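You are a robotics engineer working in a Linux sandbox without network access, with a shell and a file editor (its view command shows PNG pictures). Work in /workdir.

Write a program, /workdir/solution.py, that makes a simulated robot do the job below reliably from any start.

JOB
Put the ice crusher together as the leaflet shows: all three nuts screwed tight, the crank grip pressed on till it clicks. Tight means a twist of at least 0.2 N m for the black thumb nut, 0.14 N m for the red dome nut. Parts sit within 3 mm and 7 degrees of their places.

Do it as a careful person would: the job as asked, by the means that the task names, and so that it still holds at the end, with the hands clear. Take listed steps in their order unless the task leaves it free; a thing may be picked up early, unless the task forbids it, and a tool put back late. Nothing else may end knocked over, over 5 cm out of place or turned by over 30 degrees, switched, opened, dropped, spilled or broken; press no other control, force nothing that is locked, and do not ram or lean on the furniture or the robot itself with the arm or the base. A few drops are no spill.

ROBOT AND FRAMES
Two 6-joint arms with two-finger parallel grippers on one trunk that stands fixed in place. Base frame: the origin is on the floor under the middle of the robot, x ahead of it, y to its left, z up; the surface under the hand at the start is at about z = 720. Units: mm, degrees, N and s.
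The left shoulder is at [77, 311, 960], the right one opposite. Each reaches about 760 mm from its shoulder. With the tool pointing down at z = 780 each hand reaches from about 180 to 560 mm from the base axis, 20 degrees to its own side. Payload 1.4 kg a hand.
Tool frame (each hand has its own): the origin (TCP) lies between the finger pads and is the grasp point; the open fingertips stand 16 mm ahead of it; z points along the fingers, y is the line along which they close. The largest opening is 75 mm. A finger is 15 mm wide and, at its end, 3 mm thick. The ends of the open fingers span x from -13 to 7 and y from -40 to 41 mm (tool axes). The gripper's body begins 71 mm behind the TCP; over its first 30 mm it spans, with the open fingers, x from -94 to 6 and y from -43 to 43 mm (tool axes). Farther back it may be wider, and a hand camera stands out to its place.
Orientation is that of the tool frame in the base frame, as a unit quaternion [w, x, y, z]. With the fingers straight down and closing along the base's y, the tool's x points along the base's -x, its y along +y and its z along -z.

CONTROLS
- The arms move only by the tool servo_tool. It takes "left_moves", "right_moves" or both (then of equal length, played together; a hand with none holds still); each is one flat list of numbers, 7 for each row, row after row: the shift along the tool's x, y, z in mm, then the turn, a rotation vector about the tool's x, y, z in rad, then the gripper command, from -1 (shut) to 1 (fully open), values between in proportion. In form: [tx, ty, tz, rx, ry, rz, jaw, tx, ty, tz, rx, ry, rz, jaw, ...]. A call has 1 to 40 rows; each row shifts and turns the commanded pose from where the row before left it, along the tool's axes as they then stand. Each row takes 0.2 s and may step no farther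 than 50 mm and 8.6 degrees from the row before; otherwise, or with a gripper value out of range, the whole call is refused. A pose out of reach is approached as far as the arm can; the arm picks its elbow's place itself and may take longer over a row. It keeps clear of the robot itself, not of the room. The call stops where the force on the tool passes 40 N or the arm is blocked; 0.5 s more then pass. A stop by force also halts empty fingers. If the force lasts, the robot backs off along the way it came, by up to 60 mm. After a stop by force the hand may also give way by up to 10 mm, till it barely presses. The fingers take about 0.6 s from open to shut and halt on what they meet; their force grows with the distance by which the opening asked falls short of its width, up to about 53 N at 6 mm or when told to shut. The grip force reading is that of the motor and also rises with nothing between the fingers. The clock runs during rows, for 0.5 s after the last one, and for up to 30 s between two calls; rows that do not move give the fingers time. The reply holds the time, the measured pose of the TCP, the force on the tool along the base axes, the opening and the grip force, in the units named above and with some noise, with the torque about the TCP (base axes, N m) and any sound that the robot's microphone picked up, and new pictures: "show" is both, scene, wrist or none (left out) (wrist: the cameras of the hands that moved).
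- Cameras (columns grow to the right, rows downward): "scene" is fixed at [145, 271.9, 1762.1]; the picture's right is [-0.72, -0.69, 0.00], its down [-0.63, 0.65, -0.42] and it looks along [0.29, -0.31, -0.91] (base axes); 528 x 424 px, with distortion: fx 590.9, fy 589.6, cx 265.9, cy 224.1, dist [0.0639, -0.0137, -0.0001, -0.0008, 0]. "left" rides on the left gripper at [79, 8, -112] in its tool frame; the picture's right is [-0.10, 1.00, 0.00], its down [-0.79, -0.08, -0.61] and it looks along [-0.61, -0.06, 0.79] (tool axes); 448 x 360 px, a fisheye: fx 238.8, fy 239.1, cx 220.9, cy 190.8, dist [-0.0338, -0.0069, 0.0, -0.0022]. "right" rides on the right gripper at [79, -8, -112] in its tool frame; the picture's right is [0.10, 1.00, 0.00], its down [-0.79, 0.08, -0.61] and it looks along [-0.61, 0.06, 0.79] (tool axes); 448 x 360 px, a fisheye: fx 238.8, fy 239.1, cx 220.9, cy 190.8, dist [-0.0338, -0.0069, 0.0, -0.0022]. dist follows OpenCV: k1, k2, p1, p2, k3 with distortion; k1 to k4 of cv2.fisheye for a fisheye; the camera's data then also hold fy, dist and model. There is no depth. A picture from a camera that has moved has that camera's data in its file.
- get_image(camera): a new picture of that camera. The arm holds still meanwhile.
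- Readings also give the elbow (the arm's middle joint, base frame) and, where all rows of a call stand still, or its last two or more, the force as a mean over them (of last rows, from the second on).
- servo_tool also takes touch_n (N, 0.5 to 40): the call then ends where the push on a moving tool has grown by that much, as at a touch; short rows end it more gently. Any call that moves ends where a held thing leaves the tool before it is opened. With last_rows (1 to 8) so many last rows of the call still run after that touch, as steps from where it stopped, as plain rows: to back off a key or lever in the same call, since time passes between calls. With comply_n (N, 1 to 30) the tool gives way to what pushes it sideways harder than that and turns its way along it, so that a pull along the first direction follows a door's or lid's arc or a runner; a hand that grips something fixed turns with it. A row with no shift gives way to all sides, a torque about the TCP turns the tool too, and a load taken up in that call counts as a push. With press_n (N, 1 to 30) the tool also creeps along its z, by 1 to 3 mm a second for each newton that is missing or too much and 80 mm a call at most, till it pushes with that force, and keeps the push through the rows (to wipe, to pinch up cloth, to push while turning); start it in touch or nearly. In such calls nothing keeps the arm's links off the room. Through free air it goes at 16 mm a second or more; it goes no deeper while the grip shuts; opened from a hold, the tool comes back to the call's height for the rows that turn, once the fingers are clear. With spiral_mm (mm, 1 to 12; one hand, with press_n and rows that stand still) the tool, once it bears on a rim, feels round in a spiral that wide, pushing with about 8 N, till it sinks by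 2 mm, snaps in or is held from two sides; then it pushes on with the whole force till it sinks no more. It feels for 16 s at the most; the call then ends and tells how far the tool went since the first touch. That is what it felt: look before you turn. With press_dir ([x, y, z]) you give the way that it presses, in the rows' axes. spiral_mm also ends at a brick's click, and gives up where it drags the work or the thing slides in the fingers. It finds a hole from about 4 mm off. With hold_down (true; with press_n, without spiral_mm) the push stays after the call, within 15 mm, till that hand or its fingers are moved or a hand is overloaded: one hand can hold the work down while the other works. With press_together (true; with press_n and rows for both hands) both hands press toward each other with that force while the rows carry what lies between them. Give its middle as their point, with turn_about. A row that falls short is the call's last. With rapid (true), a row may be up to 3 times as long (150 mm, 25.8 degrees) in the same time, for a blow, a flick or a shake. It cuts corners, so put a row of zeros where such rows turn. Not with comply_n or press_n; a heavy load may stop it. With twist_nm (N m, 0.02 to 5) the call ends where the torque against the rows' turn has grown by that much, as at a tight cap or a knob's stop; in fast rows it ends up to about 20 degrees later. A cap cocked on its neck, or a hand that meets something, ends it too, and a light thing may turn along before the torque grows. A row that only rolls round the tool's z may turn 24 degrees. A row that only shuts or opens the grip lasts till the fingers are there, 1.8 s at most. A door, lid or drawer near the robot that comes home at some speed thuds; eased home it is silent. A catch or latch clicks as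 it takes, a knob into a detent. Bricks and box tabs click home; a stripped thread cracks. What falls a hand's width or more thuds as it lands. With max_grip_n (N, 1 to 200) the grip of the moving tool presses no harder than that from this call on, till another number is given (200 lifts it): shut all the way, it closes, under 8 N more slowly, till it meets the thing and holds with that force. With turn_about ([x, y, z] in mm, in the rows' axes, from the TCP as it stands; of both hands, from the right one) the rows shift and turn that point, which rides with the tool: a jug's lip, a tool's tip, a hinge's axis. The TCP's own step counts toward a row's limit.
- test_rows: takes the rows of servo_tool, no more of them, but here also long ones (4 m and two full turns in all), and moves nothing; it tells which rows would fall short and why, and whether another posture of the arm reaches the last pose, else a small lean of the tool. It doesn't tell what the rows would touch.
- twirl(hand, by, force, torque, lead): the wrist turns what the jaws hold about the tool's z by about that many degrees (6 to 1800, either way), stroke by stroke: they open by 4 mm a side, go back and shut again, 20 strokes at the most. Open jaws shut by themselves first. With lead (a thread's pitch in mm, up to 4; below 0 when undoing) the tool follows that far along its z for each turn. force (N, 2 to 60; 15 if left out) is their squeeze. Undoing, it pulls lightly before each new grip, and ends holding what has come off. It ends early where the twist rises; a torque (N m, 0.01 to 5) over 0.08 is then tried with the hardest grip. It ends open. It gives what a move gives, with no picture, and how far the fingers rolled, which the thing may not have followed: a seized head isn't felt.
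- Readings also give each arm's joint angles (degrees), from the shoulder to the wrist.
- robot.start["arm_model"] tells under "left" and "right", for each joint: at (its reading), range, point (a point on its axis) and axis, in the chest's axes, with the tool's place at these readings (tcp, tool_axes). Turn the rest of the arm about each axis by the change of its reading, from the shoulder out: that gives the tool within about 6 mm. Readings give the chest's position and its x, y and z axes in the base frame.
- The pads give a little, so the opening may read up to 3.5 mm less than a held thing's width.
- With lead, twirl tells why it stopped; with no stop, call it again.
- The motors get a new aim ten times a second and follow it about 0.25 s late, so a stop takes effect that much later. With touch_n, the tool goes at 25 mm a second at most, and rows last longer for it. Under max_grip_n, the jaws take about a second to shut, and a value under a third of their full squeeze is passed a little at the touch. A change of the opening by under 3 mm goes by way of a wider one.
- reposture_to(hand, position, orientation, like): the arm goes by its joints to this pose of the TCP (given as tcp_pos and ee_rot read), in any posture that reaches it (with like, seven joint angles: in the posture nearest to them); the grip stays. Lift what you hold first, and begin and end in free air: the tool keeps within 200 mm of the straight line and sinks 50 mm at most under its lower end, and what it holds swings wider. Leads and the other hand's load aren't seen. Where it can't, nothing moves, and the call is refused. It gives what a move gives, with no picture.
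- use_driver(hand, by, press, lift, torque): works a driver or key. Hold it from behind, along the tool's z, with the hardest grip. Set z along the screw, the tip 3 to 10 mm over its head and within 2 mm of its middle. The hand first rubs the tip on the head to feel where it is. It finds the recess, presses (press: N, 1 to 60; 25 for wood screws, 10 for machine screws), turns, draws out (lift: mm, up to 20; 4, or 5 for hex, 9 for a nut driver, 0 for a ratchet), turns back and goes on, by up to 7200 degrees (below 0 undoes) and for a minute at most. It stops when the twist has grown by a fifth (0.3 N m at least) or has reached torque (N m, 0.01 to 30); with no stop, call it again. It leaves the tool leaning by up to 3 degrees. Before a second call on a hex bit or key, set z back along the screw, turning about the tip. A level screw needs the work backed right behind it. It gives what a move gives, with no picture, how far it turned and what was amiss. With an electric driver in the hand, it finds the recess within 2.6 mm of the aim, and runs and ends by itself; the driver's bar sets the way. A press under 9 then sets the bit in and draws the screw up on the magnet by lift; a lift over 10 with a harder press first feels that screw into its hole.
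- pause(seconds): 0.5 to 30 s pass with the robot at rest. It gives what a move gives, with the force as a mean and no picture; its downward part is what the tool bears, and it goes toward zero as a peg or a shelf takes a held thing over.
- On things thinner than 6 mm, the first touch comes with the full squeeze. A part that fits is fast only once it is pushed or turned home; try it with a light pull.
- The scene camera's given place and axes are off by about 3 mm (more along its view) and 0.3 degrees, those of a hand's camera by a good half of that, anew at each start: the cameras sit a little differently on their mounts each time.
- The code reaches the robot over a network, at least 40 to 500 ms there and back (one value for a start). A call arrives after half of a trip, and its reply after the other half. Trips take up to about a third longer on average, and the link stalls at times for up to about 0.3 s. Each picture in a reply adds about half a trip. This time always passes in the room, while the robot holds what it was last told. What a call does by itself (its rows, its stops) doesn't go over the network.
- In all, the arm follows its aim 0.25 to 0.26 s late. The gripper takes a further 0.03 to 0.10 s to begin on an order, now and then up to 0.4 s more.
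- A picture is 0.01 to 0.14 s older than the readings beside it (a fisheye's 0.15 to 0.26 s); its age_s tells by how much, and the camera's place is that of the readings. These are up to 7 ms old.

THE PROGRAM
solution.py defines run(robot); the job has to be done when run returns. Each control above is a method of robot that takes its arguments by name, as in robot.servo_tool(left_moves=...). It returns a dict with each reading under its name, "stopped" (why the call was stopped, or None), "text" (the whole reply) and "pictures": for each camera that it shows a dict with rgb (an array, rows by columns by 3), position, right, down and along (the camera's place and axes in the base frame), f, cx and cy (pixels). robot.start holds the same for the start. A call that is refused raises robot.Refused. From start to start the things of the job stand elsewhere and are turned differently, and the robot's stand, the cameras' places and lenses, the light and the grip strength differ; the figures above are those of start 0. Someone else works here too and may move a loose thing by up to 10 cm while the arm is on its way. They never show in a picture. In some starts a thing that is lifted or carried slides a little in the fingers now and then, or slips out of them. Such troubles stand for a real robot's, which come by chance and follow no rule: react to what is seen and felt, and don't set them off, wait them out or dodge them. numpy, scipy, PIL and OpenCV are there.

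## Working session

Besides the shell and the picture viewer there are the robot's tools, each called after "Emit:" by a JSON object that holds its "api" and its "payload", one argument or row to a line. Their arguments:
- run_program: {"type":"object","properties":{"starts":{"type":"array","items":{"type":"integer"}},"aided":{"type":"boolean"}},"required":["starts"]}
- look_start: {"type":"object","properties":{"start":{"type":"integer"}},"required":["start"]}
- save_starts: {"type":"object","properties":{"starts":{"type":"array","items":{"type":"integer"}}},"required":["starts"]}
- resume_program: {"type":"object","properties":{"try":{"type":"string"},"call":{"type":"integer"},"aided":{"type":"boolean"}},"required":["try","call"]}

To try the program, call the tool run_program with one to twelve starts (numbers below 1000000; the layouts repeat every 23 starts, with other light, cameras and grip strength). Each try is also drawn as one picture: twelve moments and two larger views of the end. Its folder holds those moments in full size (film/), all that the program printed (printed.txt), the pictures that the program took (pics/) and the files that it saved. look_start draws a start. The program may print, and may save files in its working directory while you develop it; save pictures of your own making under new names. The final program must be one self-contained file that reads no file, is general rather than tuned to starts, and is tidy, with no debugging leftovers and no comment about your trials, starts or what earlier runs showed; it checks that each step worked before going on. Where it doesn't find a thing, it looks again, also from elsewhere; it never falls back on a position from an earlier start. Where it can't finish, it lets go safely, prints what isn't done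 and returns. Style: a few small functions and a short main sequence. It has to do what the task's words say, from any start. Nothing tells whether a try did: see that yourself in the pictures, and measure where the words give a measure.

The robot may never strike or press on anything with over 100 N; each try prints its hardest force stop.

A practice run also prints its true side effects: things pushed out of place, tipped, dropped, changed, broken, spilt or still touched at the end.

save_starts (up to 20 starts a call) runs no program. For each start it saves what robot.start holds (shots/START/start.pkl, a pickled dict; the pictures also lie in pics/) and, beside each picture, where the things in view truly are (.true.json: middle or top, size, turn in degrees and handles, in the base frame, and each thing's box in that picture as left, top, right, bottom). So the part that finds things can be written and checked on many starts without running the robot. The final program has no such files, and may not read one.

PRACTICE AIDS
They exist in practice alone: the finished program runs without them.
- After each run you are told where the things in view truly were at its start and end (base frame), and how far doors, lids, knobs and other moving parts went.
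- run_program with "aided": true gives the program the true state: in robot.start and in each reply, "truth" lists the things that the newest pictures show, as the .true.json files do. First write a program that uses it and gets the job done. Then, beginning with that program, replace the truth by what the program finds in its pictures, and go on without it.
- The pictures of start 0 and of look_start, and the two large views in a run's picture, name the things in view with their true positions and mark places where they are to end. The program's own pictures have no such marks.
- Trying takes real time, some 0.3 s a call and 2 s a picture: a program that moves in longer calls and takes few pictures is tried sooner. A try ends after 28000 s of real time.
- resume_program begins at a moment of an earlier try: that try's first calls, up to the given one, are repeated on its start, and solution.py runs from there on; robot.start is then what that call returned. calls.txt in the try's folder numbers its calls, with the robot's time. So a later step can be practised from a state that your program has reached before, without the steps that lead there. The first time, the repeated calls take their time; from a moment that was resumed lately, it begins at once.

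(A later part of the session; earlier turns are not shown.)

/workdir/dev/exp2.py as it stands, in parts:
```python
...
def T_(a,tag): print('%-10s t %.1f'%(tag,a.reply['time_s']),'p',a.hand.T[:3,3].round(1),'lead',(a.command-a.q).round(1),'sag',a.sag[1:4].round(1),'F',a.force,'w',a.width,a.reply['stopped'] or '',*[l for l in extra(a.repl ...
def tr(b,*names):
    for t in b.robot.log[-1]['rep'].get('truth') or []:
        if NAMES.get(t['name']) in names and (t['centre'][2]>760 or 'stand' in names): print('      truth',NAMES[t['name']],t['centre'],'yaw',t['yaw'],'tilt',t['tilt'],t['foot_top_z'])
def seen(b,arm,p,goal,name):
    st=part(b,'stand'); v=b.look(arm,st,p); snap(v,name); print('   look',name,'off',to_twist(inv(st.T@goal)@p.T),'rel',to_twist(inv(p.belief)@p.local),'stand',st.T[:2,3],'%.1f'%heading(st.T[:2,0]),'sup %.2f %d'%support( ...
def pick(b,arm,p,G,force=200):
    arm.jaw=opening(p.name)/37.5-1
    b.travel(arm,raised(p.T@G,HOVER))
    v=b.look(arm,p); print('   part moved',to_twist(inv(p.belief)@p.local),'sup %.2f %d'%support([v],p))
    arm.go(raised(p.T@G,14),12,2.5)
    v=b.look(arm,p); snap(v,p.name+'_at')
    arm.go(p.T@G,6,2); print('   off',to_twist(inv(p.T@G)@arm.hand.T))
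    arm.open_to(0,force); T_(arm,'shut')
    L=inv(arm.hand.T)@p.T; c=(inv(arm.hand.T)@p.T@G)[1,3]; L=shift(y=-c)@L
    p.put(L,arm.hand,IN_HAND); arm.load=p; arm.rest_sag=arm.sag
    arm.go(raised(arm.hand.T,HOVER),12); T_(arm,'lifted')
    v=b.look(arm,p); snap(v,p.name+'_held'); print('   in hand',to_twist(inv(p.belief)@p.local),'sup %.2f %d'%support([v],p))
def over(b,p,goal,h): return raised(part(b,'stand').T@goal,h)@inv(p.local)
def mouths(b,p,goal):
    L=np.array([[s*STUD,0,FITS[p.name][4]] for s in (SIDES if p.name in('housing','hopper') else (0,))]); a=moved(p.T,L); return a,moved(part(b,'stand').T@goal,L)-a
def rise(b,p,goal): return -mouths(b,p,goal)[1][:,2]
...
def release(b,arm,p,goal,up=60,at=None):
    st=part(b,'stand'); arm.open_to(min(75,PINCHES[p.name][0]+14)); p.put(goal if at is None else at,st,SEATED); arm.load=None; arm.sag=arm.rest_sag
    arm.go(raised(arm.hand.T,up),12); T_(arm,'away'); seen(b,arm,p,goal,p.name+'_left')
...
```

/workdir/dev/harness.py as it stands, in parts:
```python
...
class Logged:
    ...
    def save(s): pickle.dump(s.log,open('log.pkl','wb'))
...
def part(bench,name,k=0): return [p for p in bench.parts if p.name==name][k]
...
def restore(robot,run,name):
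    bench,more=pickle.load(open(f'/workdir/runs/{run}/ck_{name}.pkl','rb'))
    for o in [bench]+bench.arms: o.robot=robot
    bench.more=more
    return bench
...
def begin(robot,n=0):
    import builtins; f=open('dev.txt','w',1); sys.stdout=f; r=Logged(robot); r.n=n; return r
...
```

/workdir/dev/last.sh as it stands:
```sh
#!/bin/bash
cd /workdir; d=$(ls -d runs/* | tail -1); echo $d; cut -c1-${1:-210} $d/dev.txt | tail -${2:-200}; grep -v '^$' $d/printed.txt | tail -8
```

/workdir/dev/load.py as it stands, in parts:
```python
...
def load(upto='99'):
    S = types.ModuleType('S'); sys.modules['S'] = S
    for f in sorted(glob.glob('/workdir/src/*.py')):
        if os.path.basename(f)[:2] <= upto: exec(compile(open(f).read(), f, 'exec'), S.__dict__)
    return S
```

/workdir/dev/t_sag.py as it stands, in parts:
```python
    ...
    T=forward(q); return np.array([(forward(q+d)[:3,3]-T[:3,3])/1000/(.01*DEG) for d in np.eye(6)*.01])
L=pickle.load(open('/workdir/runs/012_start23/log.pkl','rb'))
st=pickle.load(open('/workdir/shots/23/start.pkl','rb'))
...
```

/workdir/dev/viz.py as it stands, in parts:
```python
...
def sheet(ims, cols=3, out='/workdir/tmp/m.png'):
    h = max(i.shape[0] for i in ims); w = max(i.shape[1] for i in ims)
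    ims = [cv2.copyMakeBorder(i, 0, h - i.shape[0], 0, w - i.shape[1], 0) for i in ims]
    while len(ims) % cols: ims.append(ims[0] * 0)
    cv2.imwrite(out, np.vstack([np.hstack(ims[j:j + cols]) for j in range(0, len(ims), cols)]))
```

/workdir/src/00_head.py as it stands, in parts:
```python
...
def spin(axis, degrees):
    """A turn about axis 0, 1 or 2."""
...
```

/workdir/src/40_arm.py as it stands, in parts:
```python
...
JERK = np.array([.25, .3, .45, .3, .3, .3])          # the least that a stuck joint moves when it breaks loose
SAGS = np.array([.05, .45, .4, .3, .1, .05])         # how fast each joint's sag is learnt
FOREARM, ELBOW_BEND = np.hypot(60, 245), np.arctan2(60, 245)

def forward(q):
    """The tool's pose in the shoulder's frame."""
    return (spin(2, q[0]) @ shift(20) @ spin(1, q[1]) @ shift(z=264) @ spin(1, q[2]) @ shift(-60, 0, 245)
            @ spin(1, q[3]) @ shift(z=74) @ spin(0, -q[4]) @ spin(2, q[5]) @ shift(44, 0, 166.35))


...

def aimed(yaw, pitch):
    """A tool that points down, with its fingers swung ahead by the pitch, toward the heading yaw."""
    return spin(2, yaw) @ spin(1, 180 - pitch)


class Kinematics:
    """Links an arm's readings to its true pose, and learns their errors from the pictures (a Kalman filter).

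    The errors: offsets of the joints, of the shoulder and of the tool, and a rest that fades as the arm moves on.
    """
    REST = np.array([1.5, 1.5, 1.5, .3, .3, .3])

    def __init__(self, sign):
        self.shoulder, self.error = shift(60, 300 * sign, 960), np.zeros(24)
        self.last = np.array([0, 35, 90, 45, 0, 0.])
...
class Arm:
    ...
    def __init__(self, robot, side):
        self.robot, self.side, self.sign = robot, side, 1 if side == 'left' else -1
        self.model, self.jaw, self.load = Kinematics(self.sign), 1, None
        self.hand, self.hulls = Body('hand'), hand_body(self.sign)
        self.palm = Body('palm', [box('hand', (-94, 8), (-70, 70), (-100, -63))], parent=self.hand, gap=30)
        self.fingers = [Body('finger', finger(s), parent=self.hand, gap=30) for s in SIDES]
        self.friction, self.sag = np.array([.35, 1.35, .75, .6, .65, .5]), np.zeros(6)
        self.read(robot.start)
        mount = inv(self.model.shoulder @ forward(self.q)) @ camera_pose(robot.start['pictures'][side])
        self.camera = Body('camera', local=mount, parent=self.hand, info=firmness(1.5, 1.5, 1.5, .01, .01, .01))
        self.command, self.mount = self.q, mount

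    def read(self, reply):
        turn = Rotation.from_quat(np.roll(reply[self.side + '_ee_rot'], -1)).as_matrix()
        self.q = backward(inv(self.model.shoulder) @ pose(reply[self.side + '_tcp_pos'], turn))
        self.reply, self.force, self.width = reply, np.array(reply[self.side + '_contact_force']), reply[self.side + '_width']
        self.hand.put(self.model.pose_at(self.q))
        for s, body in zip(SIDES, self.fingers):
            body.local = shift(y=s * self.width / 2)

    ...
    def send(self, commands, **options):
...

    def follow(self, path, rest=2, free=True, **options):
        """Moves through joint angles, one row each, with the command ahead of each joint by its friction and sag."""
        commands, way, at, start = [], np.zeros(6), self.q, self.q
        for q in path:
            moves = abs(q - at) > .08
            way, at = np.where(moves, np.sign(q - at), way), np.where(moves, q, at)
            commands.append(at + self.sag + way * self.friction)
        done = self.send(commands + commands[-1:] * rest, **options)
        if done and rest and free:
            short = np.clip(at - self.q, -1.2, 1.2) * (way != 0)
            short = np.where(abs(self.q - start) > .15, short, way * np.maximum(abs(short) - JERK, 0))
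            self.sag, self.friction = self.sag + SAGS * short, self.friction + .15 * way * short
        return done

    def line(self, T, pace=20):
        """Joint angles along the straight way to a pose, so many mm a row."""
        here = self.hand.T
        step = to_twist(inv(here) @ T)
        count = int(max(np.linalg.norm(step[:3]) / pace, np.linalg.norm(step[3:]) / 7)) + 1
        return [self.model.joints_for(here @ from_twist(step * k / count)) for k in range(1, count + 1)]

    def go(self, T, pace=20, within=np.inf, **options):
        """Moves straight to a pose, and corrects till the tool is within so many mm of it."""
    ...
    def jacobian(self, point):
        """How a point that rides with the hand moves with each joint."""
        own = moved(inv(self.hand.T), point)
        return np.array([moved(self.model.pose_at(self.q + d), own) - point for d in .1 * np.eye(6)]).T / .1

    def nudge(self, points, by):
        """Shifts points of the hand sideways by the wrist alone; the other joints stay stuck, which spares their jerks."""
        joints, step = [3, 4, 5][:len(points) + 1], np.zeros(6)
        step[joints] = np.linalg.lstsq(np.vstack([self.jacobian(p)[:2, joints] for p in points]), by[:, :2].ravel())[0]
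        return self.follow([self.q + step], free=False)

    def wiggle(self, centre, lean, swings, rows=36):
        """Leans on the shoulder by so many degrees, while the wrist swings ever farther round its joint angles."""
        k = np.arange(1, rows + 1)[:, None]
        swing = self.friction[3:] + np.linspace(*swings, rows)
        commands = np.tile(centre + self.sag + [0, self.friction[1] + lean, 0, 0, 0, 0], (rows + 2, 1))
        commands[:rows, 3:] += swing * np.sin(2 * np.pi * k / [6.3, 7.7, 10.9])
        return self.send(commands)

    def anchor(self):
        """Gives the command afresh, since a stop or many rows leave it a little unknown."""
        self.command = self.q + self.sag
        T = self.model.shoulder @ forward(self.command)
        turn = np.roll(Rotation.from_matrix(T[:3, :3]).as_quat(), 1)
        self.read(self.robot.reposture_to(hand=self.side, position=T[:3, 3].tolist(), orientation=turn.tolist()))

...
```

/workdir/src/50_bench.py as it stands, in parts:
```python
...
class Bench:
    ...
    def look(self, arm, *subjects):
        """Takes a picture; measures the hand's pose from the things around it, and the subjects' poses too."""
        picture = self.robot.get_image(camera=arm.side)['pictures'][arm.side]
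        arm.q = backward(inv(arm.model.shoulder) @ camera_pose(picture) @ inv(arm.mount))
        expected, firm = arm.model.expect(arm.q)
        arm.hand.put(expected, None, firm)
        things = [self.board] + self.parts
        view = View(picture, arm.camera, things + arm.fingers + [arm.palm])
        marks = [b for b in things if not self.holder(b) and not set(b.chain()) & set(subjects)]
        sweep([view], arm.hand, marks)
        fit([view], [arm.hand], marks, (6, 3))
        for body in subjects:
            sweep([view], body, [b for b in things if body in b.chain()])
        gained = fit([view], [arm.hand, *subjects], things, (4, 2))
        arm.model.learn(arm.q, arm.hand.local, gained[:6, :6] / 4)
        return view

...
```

```bash
cd /workdir/dev && cat > t_hex.py <<'E'
from exp2 import *
ims=[]
def views_of(run,ck):
    b=pickle.load(open(f'/workdir/runs/{run}/ck_{ck}.pkl','rb'))[0]; L=pickle.load(open(f'/workdir/runs/{run}/log.pkl','rb')); return b,L
b,L=views_of('012_start23','hopper')
for i,e in enumerate(L):
    if e['call']=='get_image' and 117<i<178:
        side=e['kw']['camera']; pic=e['rep']['pictures'][side]
        for t in e['rep']['truth']:
            if 'rotor' in t['name']:
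                x0,y0,x1,y1=t['box']; print(i,t['box'],t['centre'],t['yaw'])
                if i in (120,123,124,152,153,176,177,178) or len(ims)<3:
                    cx,cy=(x0+x1)//2,y1-20; im=cv2.getRectSubPix(pic['rgb'][...,::-1].copy(),(64,64),(cx,cy)); im=cv2.resize((255*(im/255)**.8).astype(np.uint8),None,fx=6,fy=6,interpolation=cv2.INTER_CUBIC); cv2.putText(im,str(i),(4,16),0,.5,(0,255,255)); ims.append(im)
viz.sheet(ims[:8],4)
E
rm -f ../tmp/m.png; python t_hex.py | wc -l
```

```text
0Traceback (most recent call last):
  File "/workdir/dev/t_hex.py", line 11, in <module>
    x0,y0,x1,y1=t['box']; print(i,t['box'],t['centre'],t['yaw'])
                ~^^^^^^^
KeyError: 'box'
```

View /workdir/tmp/m.png

```text
The path /workdir/tmp/m.png does not exist. Please provide a valid path.
```

```bash
cd /workdir && ls runs/012_start23/pics | tail -20 | tr '\n' ' '; python - <<'E'
import glob,cv2,sys,numpy as np
sys.path.insert(0,'dev'); import viz
fs=sorted(glob.glob('runs/012_start23/pics/*right.png'))
print(len(fs))
ims=[cv2.imread(f)[40:260,110:330] for f in fs[-16:]]
for im,f in zip(ims,fs[-16:]): cv2.putText(im,f.split('/')[-1][:3],(2,12),0,.4,(0,255,255))
viz.sheet([np.ascontiguousarray((255*(i/255)**.8).astype(np.uint8)) for i in ims],6)
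E
```

```text
176_right.json 176_right.png 181_right.json 181_right.png 186_right.json 186_right.png 188_right.json 188_right.png 193_right.json 193_right.png 198_right.json 198_right.png 200_right.json 200_right.png 204_right.json 204_right.png 208_right.json 208_right.png 212_right.json 212_right.png 26
```

View /workdir/tmp/m.png

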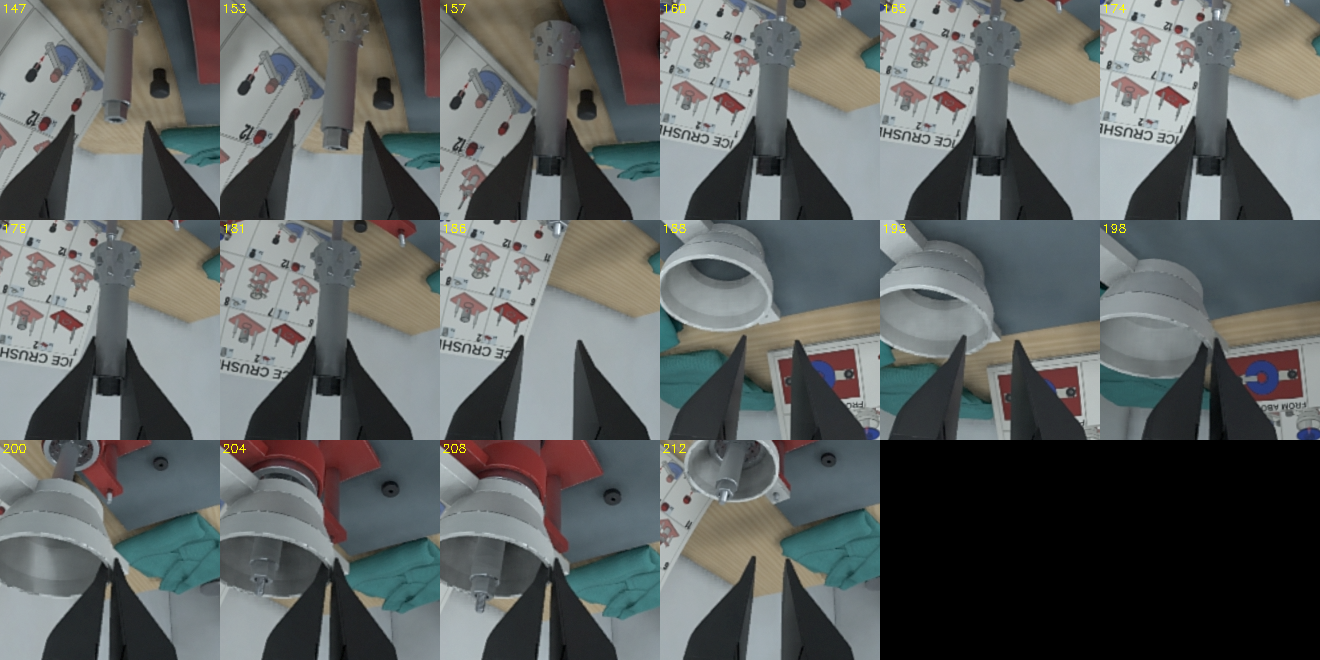

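```bash
cd /workdir && python - <<'E'
import glob,cv2,sys,numpy as np
sys.path.insert(0,'dev'); import viz
ims=[]
for r,n,c in (('012_start23',147,(226,150)),('012_start23',153,(226,176)),('012_start23',208,(151,190)),('012_start23',212,(177,90))):
    im=cv2.imread(f'runs/{r}/pics/{n}_right.png'); im=cv2.getRectSubPix(im,(48,48),c); ims.append(cv2.resize((255*(im/255)**.8).astype(np.uint8),None,fx=8,fy=8,interpolation=cv2.INTER_CUBIC))
viz.sheet(ims,4)
E
```

```text
(no output)
```

View /workdir/tmp/m.png

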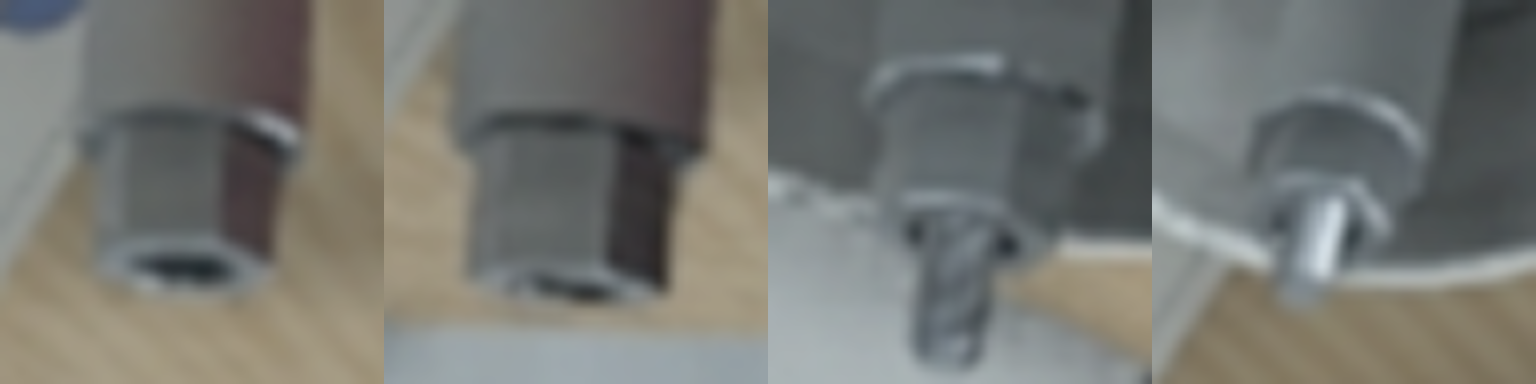

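```bash
cd /workdir && python - <<'E'
s=open('src/40_arm.py').read()
s=s.replace("SAGS = np.array([.05, .45, .4, .3, .1, .05])         # how fast each joint's sag is learnt\n","STIFF = np.array([1.4, 1.4, 1.4, .175, .175, .175])  # N m for each degree by which a joint trails its command\n")
s=s.replace('''def aimed(yaw''','''def strain(q):
    """How far each joint's command must lead for the hand to lift with 1 N."""
    return np.array([forward(q + d)[2, 3] - forward(q)[2, 3] for d in .1 * np.eye(6)]) / (100 * DEG) / STIFF


def aimed(yaw''')
s=s.replace("np.array([.35, 1.35, .75, .6, .65, .5]), np.zeros(6)","np.array([.3, 1.15, .78, .75, .63, .45]), np.zeros(6)\n        self.weight = 0")
old=s[s.index("    def follow(self, path"):s.index("    def line(self")]
new='''    def neutral(self, q):
        """The command that holds the joints at q with friction to spare on both sides."""
        return q + self.sag + (self.weight * strain(q) if self.weight else 0)

    def follow(self, path, rest=2, free=True, **options):
        """Moves through joint angles, one row each, with the command ahead of each joint by its friction."""
        commands, way, at, start = [], np.zeros(6), self.q, self.q
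        for q in path:
            moves = abs(q - at) > .08
            way, at = np.where(moves, np.sign(q - at), way), np.where(moves, q, at)
            commands.append(self.neutral(at) + way * self.friction)
        done = self.send(commands + commands[-1:] * rest, **options)
        if done and free:
            short = np.clip(at - self.q, -.8, .8) * (way != 0)
            short = np.where(abs(self.q - start) > .15, short, way * np.maximum(abs(short) - JERK, 0))
            self.sag = np.clip(.95 * self.sag + .25 * short, -.7, .7)
            self.friction = np.clip(self.friction + .2 * way * short, .15, 1.8)
        return done

'''
s=s.replace(old,new)
old=s[s.index("    def nudge(self"):s.index("    def anchor")]
new='''    def nudge(self, points, by):
        """Shifts points of the hand sideways by the wrist alone; the other joints stay stuck, which spares their jerks."""
        joints, step = [3, 4, 5][:len(points) + 1], np.zeros(6)
        step[joints] = np.linalg.lstsq(np.vstack([self.jacobian(p)[:2, joints] for p in points]), by[:, :2].ravel())[0]
        step *= abs(step) > .11
        run_up = -.5 * np.sign(step) * (abs(step) < JERK)
        self.follow(self.q + np.vstack([run_up] * 3 * int(run_up.any()) + [np.linspace(run_up, step, 5)[1:]]))

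    def lean(self, drop, push, swing=np.zeros((4, 6))):
        """Sinks by the shoulder alone by so many mm and then pushes down, while the wrist swings by these angles."""
        spring = strain(self.q)
        down = np.array([0, -drop / (spring[1] * STIFF[1] * 1000 * DEG), 0, 0, 0, 0])
        lead = np.clip(-push * spring, -.7 * self.friction, .7 * self.friction)
        lead[1] = self.friction[1] - push * spring[1]
        way = np.linspace(0, 1, 4)[1:, None] if drop else np.ones((1, 1))
        start = self.neutral(self.q)
        self.send([*(start + way * (down + lead)), *(start + down + lead + swing)])

'''
s=s.replace(old,new)
s=s.replace("        self.command = self.q + self.sag\n","        self.command = self.neutral(self.q)\n")
open('src/40_arm.py','w').write(s)
s=open('dev/exp2.py').read()
s=s.replace("arm.load=p; arm.rest_sag=arm.sag","arm.load=p; arm.weight=WEIGHT.get(p.name,.2)").replace("arm.sag=arm.rest_sag","arm.weight=0")
s+='''
WEIGHT=dict(cup=1.3,housing=2.9,ring=2.7,rotor=2.6,hopper=.8,lid=.5,crank=.6,bush=.3)
def align(b,arm,p,goal,aside=np.zeros(3)):
    for k in range(5):
        a,e=mouths(b,p,goal); e=e+aside
        if np.hypot(*e[:,:2].T).max()<.6: break
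        print('   mouths',e.ravel()); arm.nudge(a,e)
    print('   aligned',mouths(b,p,goal)[1].ravel())
def lean(b,arm,p,goal,entry,push=2.5):
    arm.lean(rise(b,p,goal).mean()-entry,push); T_(arm,'lean'); print('   mouths',mouths(b,p,goal)[1].ravel())
def zigzag(b,arm,p,goal,amp=1.5,push=2.5,roll=0):
    k=np.arange(1,25); sw=np.zeros((27,6)); sw[:24,4]=np.linspace(amp*.6,amp,24)*np.sin(2*np.pi*k/8); sw[:24,5]=roll*np.sin(2*np.pi*k/12)
    arm.lean(0,push,sw); T_(arm,'zigzag'); print('   mouths',mouths(b,p,goal)[1].ravel())
def lift(b,arm,p,goal,to):
    a,e=mouths(b,p,goal); dq=(rise(b,p,goal).mean()-to)/-arm.jacobian(a[0])[2,1]; q=arm.q
    arm.follow([q+[0,dq*k/3,0,0,0,0] for k in (1,2,3)],free=False)
'''
open('dev/exp2.py','w').write(s)
E
cat > solution.py <<'E'
import sys; sys.path.insert(0,'/workdir/dev')
from exp2 import *
def run(robot):
    robot=begin(robot,400); b=restore(robot,'017_start23','crank_over'); st=part(b,'stand'); arm=b.arms[1]; p=part(b,'crank'); goal0=b.more['goal']
    try:
        arm.sag=np.zeros(6); arm.weight=.6; b.arms[0].weight=0; arm.anchor(); T_(arm,'anchor')
        for ang in (19,19,23,15,27,11):
            goal=goal0@spin(2,ang)
            arm.go(over(b,p,goal,17),8,2); T_(arm,'go'); seen(b,arm,p,goal,'c_near'); align(b,arm,p,goal); lean(b,arm,p,goal,11)
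            if rise(b,p,goal)[0]>7: zigzag(b,arm,p,goal)
            seen(b,arm,p,goal,'c_%d'%ang); tr(b,'rotor')
            lift(b,arm,p,goal,18)
    finally: robot.save()
E
```

```text
(no output)
```

Emit:
{"api": "resume_program", "payload": {
  "try": "017_start23",
  "call": 400,
  "aided": true
}}

```text
start 23: the program ran to its end; ended at 1183 s after 67 calls; force stops 0; side effects: mill crank is still touched; picture: runs/019_start23/film.png
truly, at the start (base frame, mm): crusher stand middle [482.0, 14.0, 803.0], turned -90.0 degrees; steel catch cup middle [540.0, 184.0, 763.0], turned 3.0 degrees; red mill housing middle [467.0, 259.0, 792.0], turned 0.0 degrees; brass bush middle [618.0, 175.0, 726.0], turned -36.0 degrees; toothed ring middle [326.0, 73.0, 748.0], turned 4.0 degrees; toothed rotor middle [596.0, 11.0, 769.0], turned -100.0 degrees; white hopper middle [467.0, -231.0, 754.0], turned 0.0 degrees; blue hopper lid middle [347.0, -151.0, 741.0], turned 180.0 degrees; crank arm middle [263.0, -52.0, 738.0], turned 124.0 degrees; black thumb nut middle [333.0, -17.0, 736.0], turned -151.0 degrees; black thumb nut middle [427.0, 160.0, 736.0], turned 49.0 degrees; red dome nut middle [236.0, -173.0, 730.0], turned 64.0 degrees; black crank grip middle [587.0, 120.0, 737.0], turned -174.0 degrees; crusher parts board middle [422.0, 14.0, 724.0], turned -90.0 degrees; teal t-shirt middle [490.0, 478.0, 734.0]
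truly, at the end (base frame, mm): crusher stand middle [482.0, 14.0, 803.0], turned -90.0 degrees; steel catch cup middle [483.0, 14.0, 779.0], turned 0.0 degrees; red mill housing middle [481.0, 15.0, 882.0], turned -90.0 degrees; toothed rotor middle [481.0, 15.0, 886.0], turned -130.0 degrees; white hopper middle [481.0, 15.0, 878.0], turned 90.0 degrees; blue hopper lid middle [481.0, 14.0, 909.0], turned -150.0 degrees; crank arm middle [475.0, 48.0, 953.0], turned 102.0 degrees; black thumb nut middle [482.0, -64.0, 872.0], turned -74.0 degrees; black thumb nut middle [482.0, 92.0, 872.0], turned 56.0 degrees; red dome nut middle [236.0, -173.0, 730.0], turned 64.0 degrees; black crank grip middle [587.0, 120.0, 737.0], turned -174.0 degrees; crusher parts board middle [422.0, 14.0, 724.0], turned -90.0 degrees; leaflet middle [746.0, -70.0, 853.0], turned -91.0 degrees; teal t-shirt middle [490.0, 478.0, 734.0]
```

```bash
/workdir/dev/last.sh 200 | sed 's/ rel \[.*stand/ stand/'
```

```text
runs/019_start23
anchor     t 1027.6 p [475.8   0.6 978. ] lead [ 0.1 -0.8 -0.  -0.6  0.   0.3] sag [0. 0. 0.] F [7.  3.9 3.7] w 21.9 
go         t 1030.9 p [481.5  10.3 960.8] lead [-0.1  1.3 -0.9 -0.4  1.4 -0.1] sag [ 0.1 -0.   0. ] F [-3.1 -1.4 -0.4] w 21.9 
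   look c_near off [ 1.41  2.29 18.82  1.05  1.28 -0.38] stand [481.75  14.21] -90.0 sup 0.31 69 est [470.11  42.1  954.17]
      truth crank [468.0, 47.0, 952.0] yaw 109.0 tilt 3 [938.0, 965.0]
   mouths [  2.62  -0.59 -18.82]
   mouths [ -0.91  -1.33 -14.21]
   aligned [  0.42   0.26 -13.1 ]
lean       t 1039.5 p [480.3  11.4 952.6] lead [-0.1  2.1  0.2  0.5 -0.3 -0.1] sag [ 0.1 -0.   0.1] F [-10.2  -6.6  -0.3] w 21.9 
   mouths [  1.09  -0.65 -10.35]
zigzag     t 1046.0 p [481.   12.1 952.6] lead [ 0.   1.9  0.7  0.2 -0.4  0.1] sag [ 0.1 -0.   0.1] F [-8.7 -5.2 -0.8] w 22.0 
   mouths [  0.38  -1.42 -10.41]
   look c_19 off [ 0.72  0.05 11.68  1.56  1.33 -0.31] stand [481.39  14.57] -89.8 sup 0.34 63 est [472.03  42.56 947.  ]
      truth crank [471.0, 47.0, 944.0] yaw 110.0 tilt 3 [931.0, 958.0]
      truth rotor [482.0, 15.0, 886.0] yaw -130.0 tilt 0 [837.0, 935.0]
go         t 1055.2 p [480.5  11.2 959.5] lead [-0.2 -0.1 -1.4  0.7  0.4 -0.1] sag [-0.  -0.2  0.1] F [-5.1 -2.6 -4.2] w 22.0 
   look c_near off [ 1.32  1.11 16.86 -0.32  0.29  0.27] stand [481.54  14.55] -90.0 sup 0.33 69 est [470.55  42.4  952.71]
      truth crank [469.0, 47.0, 950.0] yaw 110.0 tilt 2 [937.0, 962.0]
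   mouths [  1.48  -0.89 -16.86]
   mouths [ -0.53  -0.73 -15.27]
   mouths [ -1.16  -1.07 -15.94]
   mouths [ -0.08  -0.63 -15.81]
   aligned [ -0.31  -0.09 -14.54]
lean       t 1068.8 p [481.3  11.3 952. ] lead [ 0.   2.   0.2  0.6 -0.4  0. ] sag [-0.  -0.2  0.2] F [-2.8 -1.   3.5] w 22.0 
   mouths [-0.46 -0.71 -9.93]
zigzag     t 1075.3 p [481.   12.5 951.8] lead [-0.1  1.8  0.8  0.  -0.3  0.1] sag [-0.  -0.2  0.2] F [-8.9 -5.7 -0.8] w 22.0 
   mouths [-0.04 -1.98 -9.75]
   look c_19 off [ 0.99 -0.57 11.43 -0.06  0.63  0.14] stand [481.37  14.86] -89.9 sup 0.35 64 est [472.07  43.02 947.1 ]
      truth crank [470.0, 47.0, 945.0] yaw 110.0 tilt 2 [932.0, 957.0]
      truth rotor [482.0, 15.0, 886.0] yaw -130.0 tilt 0 [837.0, 935.0]
go         t 1084.2 p [482.4  13.2 962.9] lead [-0.6  2.3  0.   2.1 -0.8 -0.1] sag [ 0.3 -0.2  0.6] F [-5.5 -1.9  1.5] w 22.0 
   look c_near off [ 4.74 -0.7  21.84 -1.11 -0.44  0.4 ] stand [481.82  14.12] -89.9 sup 0.34 69 est [469.03  44.73 958.04]
      truth crank [467.0, 50.0, 955.0] yaw 115.0 tilt 1 [943.0, 967.0]
   mouths [  1.22  -4.63 -21.84]
   mouths [  0.05  -5.35 -23.27]
   mouths [  1.83   2.27 -21.29]
   mouths [ -0.8   -0.46 -24.56]
   mouths [  0.41   0.78 -25.08]
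   aligned [  0.33   0.53 -25.33]
lean       t 1100.1 p [481.4  10.4 953.8] lead [-0.1  2.4  0.9  0.2 -0.5  0.1] sag [ 0.3 -0.2  0.3] F [-2.5 -2.8  4.6] w 22.0 
   mouths [  0.11   0.02 -11.76]
zigzag     t 1106.5 p [482.5  10.7 953.3] lead [ 0.   2.3  0.9  0.3 -0.4  0.1] sag [ 0.3 -0.2  0.3] F [-9.6 -5.   1.1] w 22.0 
   mouths [ -0.95  -0.32 -11.27]
   look c_23 off [-1.68 -0.06 11.51  0.62  1.76 -0.37] stand [481.58  15.11] -89.6 sup 0.40 63 est [471.07  40.18 946.62]
      truth crank [469.0, 44.0, 944.0] yaw 114.0 tilt 4 [930.0, 958.0]
      truth rotor [482.0, 15.0, 886.0] yaw -130.0 tilt 0 [837.0, 935.0]
go         t 1111.7 p [481.8  11.5 958.3] lead [ 0.4 -2.3  1.3 -1.1 -0.7  0.7] sag [0.1 0.  0.2] F [12.   5.3  2.9] w 22.0 
   look c_near off [-1.01 -0.66 13.98  0.2   0.28  0.54] stand [481.41  15.27] -90.1 sup 0.35 64 est [474.69  42.02 949.83]
      truth crank [473.0, 46.0, 947.0] yaw 106.0 tilt 2 [935.0, 959.0]
   mouths [ -0.89   0.81 -13.98]
   mouths [ -0.67   0.28 -13.13]
   mouths [ -1.83  -0.69 -18.26]
   mouths [  0.69   0.72 -18.04]
   mouths [  0.13   0.8  -19.31]
   aligned [ -1.37  -0.3  -18.2 ]
lean       t 1128.2 p [482.1  11.3 950.9] lead [-0.   2.4  0.3  0.5 -0.4  0. ] sag [0.1 0.  0.1] F [1.1 0.2 6.9] w 22.0 
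   mouths [-1.22 -0.32 -8.86]
zigzag     t 1134.7 p [482.8  11.3 950.5] lead [-0.   2.2  1.   0.  -0.4  0.1] sag [0.1 0.  0.1] F [-1.9 -0.9  6.2] w 22.0 
   mouths [-1.88 -0.3  -8.49]
   look c_15 off [ 1.6  -0.38 11.57  1.   -0.34  1.18] stand [481.89  14.02] -90.2 sup 0.38 63 est [474.19  43.06 947.73]
      truth crank [472.0, 48.0, 945.0] yaw 107.0 tilt 2 [933.0, 957.0]
      truth rotor [482.0, 15.0, 886.0] yaw -130.0 tilt 0 [837.0, 935.0]
go         t 1143.8 p [482.    9.7 959.8] lead [-0.1  0.1 -1.2  0.8 -0.6 -0.2] sag [ 0.  -0.2  0.3] F [-1.2 -1.1 -2.2] w 22.0 
   look c_near off [ 0.23  1.43 16.04  0.05  0.26 -0.7 ] stand [481.53  14.57] -89.7 sup 0.34 68 est [467.33  39.68 951.9 ]
      truth crank [465.0, 44.0, 949.0] yaw 118.0 tilt 2 [936.0, 962.0]
   mouths [  1.38   0.45 -16.04]
   mouths [ -0.53  -0.31 -13.99]
   mouths [  1.25   0.32 -16.07]
   aligned [  0.37   0.26 -17.  ]
lean       t 1155.7 p [481.2  11.1 951.8] lead [-0.1  2.1  0.5  0.2 -0.5  0. ] sag [ 0.  -0.2  0.2] F [ 0.3 -0.4  3.5] w 22.0 
   mouths [ 0.52 -0.85 -9.9 ]
zigzag     t 1162.1 p [481.6  11.5 951.3] lead [-0.   2.   1.1 -0.2 -0.4 -0. ] sag [ 0.  -0.2  0.2] F [-6.2 -4.2  1.4] w 22.0 
   mouths [ 0.08 -1.25 -9.44]
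   look c_27 off [ 0.26  0.56 11.6   0.3   0.42 -0.53] stand [481.64  15.14] -89.6 sup 0.42 62 est [468.15  40.67 947.38]
      truth crank [466.0, 44.0, 945.0] yaw 118.0 tilt 2 [932.0, 957.0]
      truth rotor [482.0, 15.0, 886.0] yaw -130.0 tilt 0 [837.0, 935.0]
go         t 1168.9 p [480.4  11.6 957.7] lead [-0.   1.5 -1.2  0.   0.2 -0.5] sag [ 0.1 -0.3  0.1] F [-5.6 -4.5 -2.6] w 22.0 
   look c_near off [ 0.3  -0.36 15.66  0.09  0.39  0.6 ] stand [481.47  15.1 ] -90.3 sup 0.36 67 est [476.11  43.51 951.45]
      truth crank [475.0, 48.0, 949.0] yaw 102.0 tilt 2 [936.0, 961.0]
   aligned [ -0.29  -0.36 -15.66]
lean       t 1172.9 p [480.4  10.8 952.4] lead [-0.   2.6 -0.3  0.4 -0.2  0.1] sag [ 0.1 -0.3  0.1] F [-3.3 -3.6  2.3] w 22.0 
   mouths [  0.06   0.19 -10.55]
zigzag     t 1179.4 p [480.7  11.4 952.3] lead [-0.   2.3  0.3  0.1 -0.4 -0.1] sag [ 0.1 -0.3  0.1] F [-8.6 -5.4  0.9] w 22.0 
   mouths [ -0.22  -0.45 -10.44]
   look c_11 off [ 0.55  0.06 11.63  0.59  0.54  0.  ] stand [481.5   14.73] -89.7 sup 0.35 63 est [475.76  43.35 947.35]
      truth crank [475.0, 48.0, 945.0] yaw 102.0 tilt 2 [932.0, 957.0]
      truth rotor [482.0, 15.0, 886.0] yaw -130.0 tilt 0 [837.0, 935.0]
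```

```bash
cd /workdir; ls; ls src dev runs | head -100; wc -l src/*.py dev/*.py; cat solution.py
```

```text
dev
pics
runs
shots
solution.py
src
start0
tmp
dev:
__pycache__
base0.py
boxfit.py
exp.py
exp2.py
harness.py
kin0.py
last.sh
load.py
models0.py
mont.py
probe_head.py
t_arc.py
t_arm.py
t_arm2.py
t_crank.py
t_drift.py
t_finger.py
t_finger2.py
t_geom.py
t_hand.py
t_hex.py
t_mount.py
t_sag.py
t_show.py
t_stiff.py
t_world.py
tune.py
viz.py

runs:
003_start0
004_start0
005_start0
006_start0
006_start1
007_start0
008_start0
009_start0
010_start0
011_start0
012_start23
013_start23
014_start23
015_start23
016_start23
017_start23
018_start23
019_start23

src:
00_head.py
10_solids.py
20_parts.py
30_vision.py
40_arm.py
50_bench.py
60_plan.py
   81 src/00_head.py
  156 src/10_solids.py
   62 src/20_parts.py
  182 src/30_vision.py
  199 src/40_arm.py
  108 src/50_bench.py
   51 src/60_plan.py
   78 dev/base0.py
   43 dev/boxfit.py
   62 dev/exp.py
  144 dev/exp2.py
   55 dev/harness.py
   18 dev/kin0.py
   10 dev/load.py
   51 dev/models0.py
   20 dev/mont.py
   36 dev/probe_head.py
   16 dev/t_arc.py
   14 dev/t_arm.py
   38 dev/t_arm2.py
    8 dev/t_crank.py
   15 dev/t_drift.py
   17 dev/t_finger.py
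   22 dev/t_finger2.py
   42 dev/t_geom.py
   17 dev/t_hand.py
   14 dev/t_hex.py
   17 dev/t_mount.py
   26 dev/t_sag.py
    5 dev/t_show.py
   32 dev/t_stiff.py
   41 dev/t_world.py
   56 dev/tune.py
   20 dev/viz.py
 1756 total
import sys; sys.path.insert(0,'/workdir/dev')
from exp2 import *
def run(robot):
    robot=begin(robot,400); b=restore(robot,'017_start23','crank_over'); st=part(b,'stand'); arm=b.arms[1]; p=part(b,'crank'); goal0=b.more['goal']
    try:
        arm.sag=np.zeros(6); arm.weight=.6; b.arms[0].weight=0; arm.anchor(); T_(arm,'anchor')
        for ang in (19,19,23,15,27,11):
            goal=goal0@spin(2,ang)
            arm.go(over(b,p,goal,17),8,2); T_(arm,'go'); seen(b,arm,p,goal,'c_near'); align(b,arm,p,goal); lean(b,arm,p,goal,11)
            if rise(b,p,goal)[0]>7: zigzag(b,arm,p,goal)
            seen(b,arm,p,goal,'c_%d'%ang); tr(b,'rotor')
            lift(b,arm,p,goal,18)
    finally: robot.save()
```

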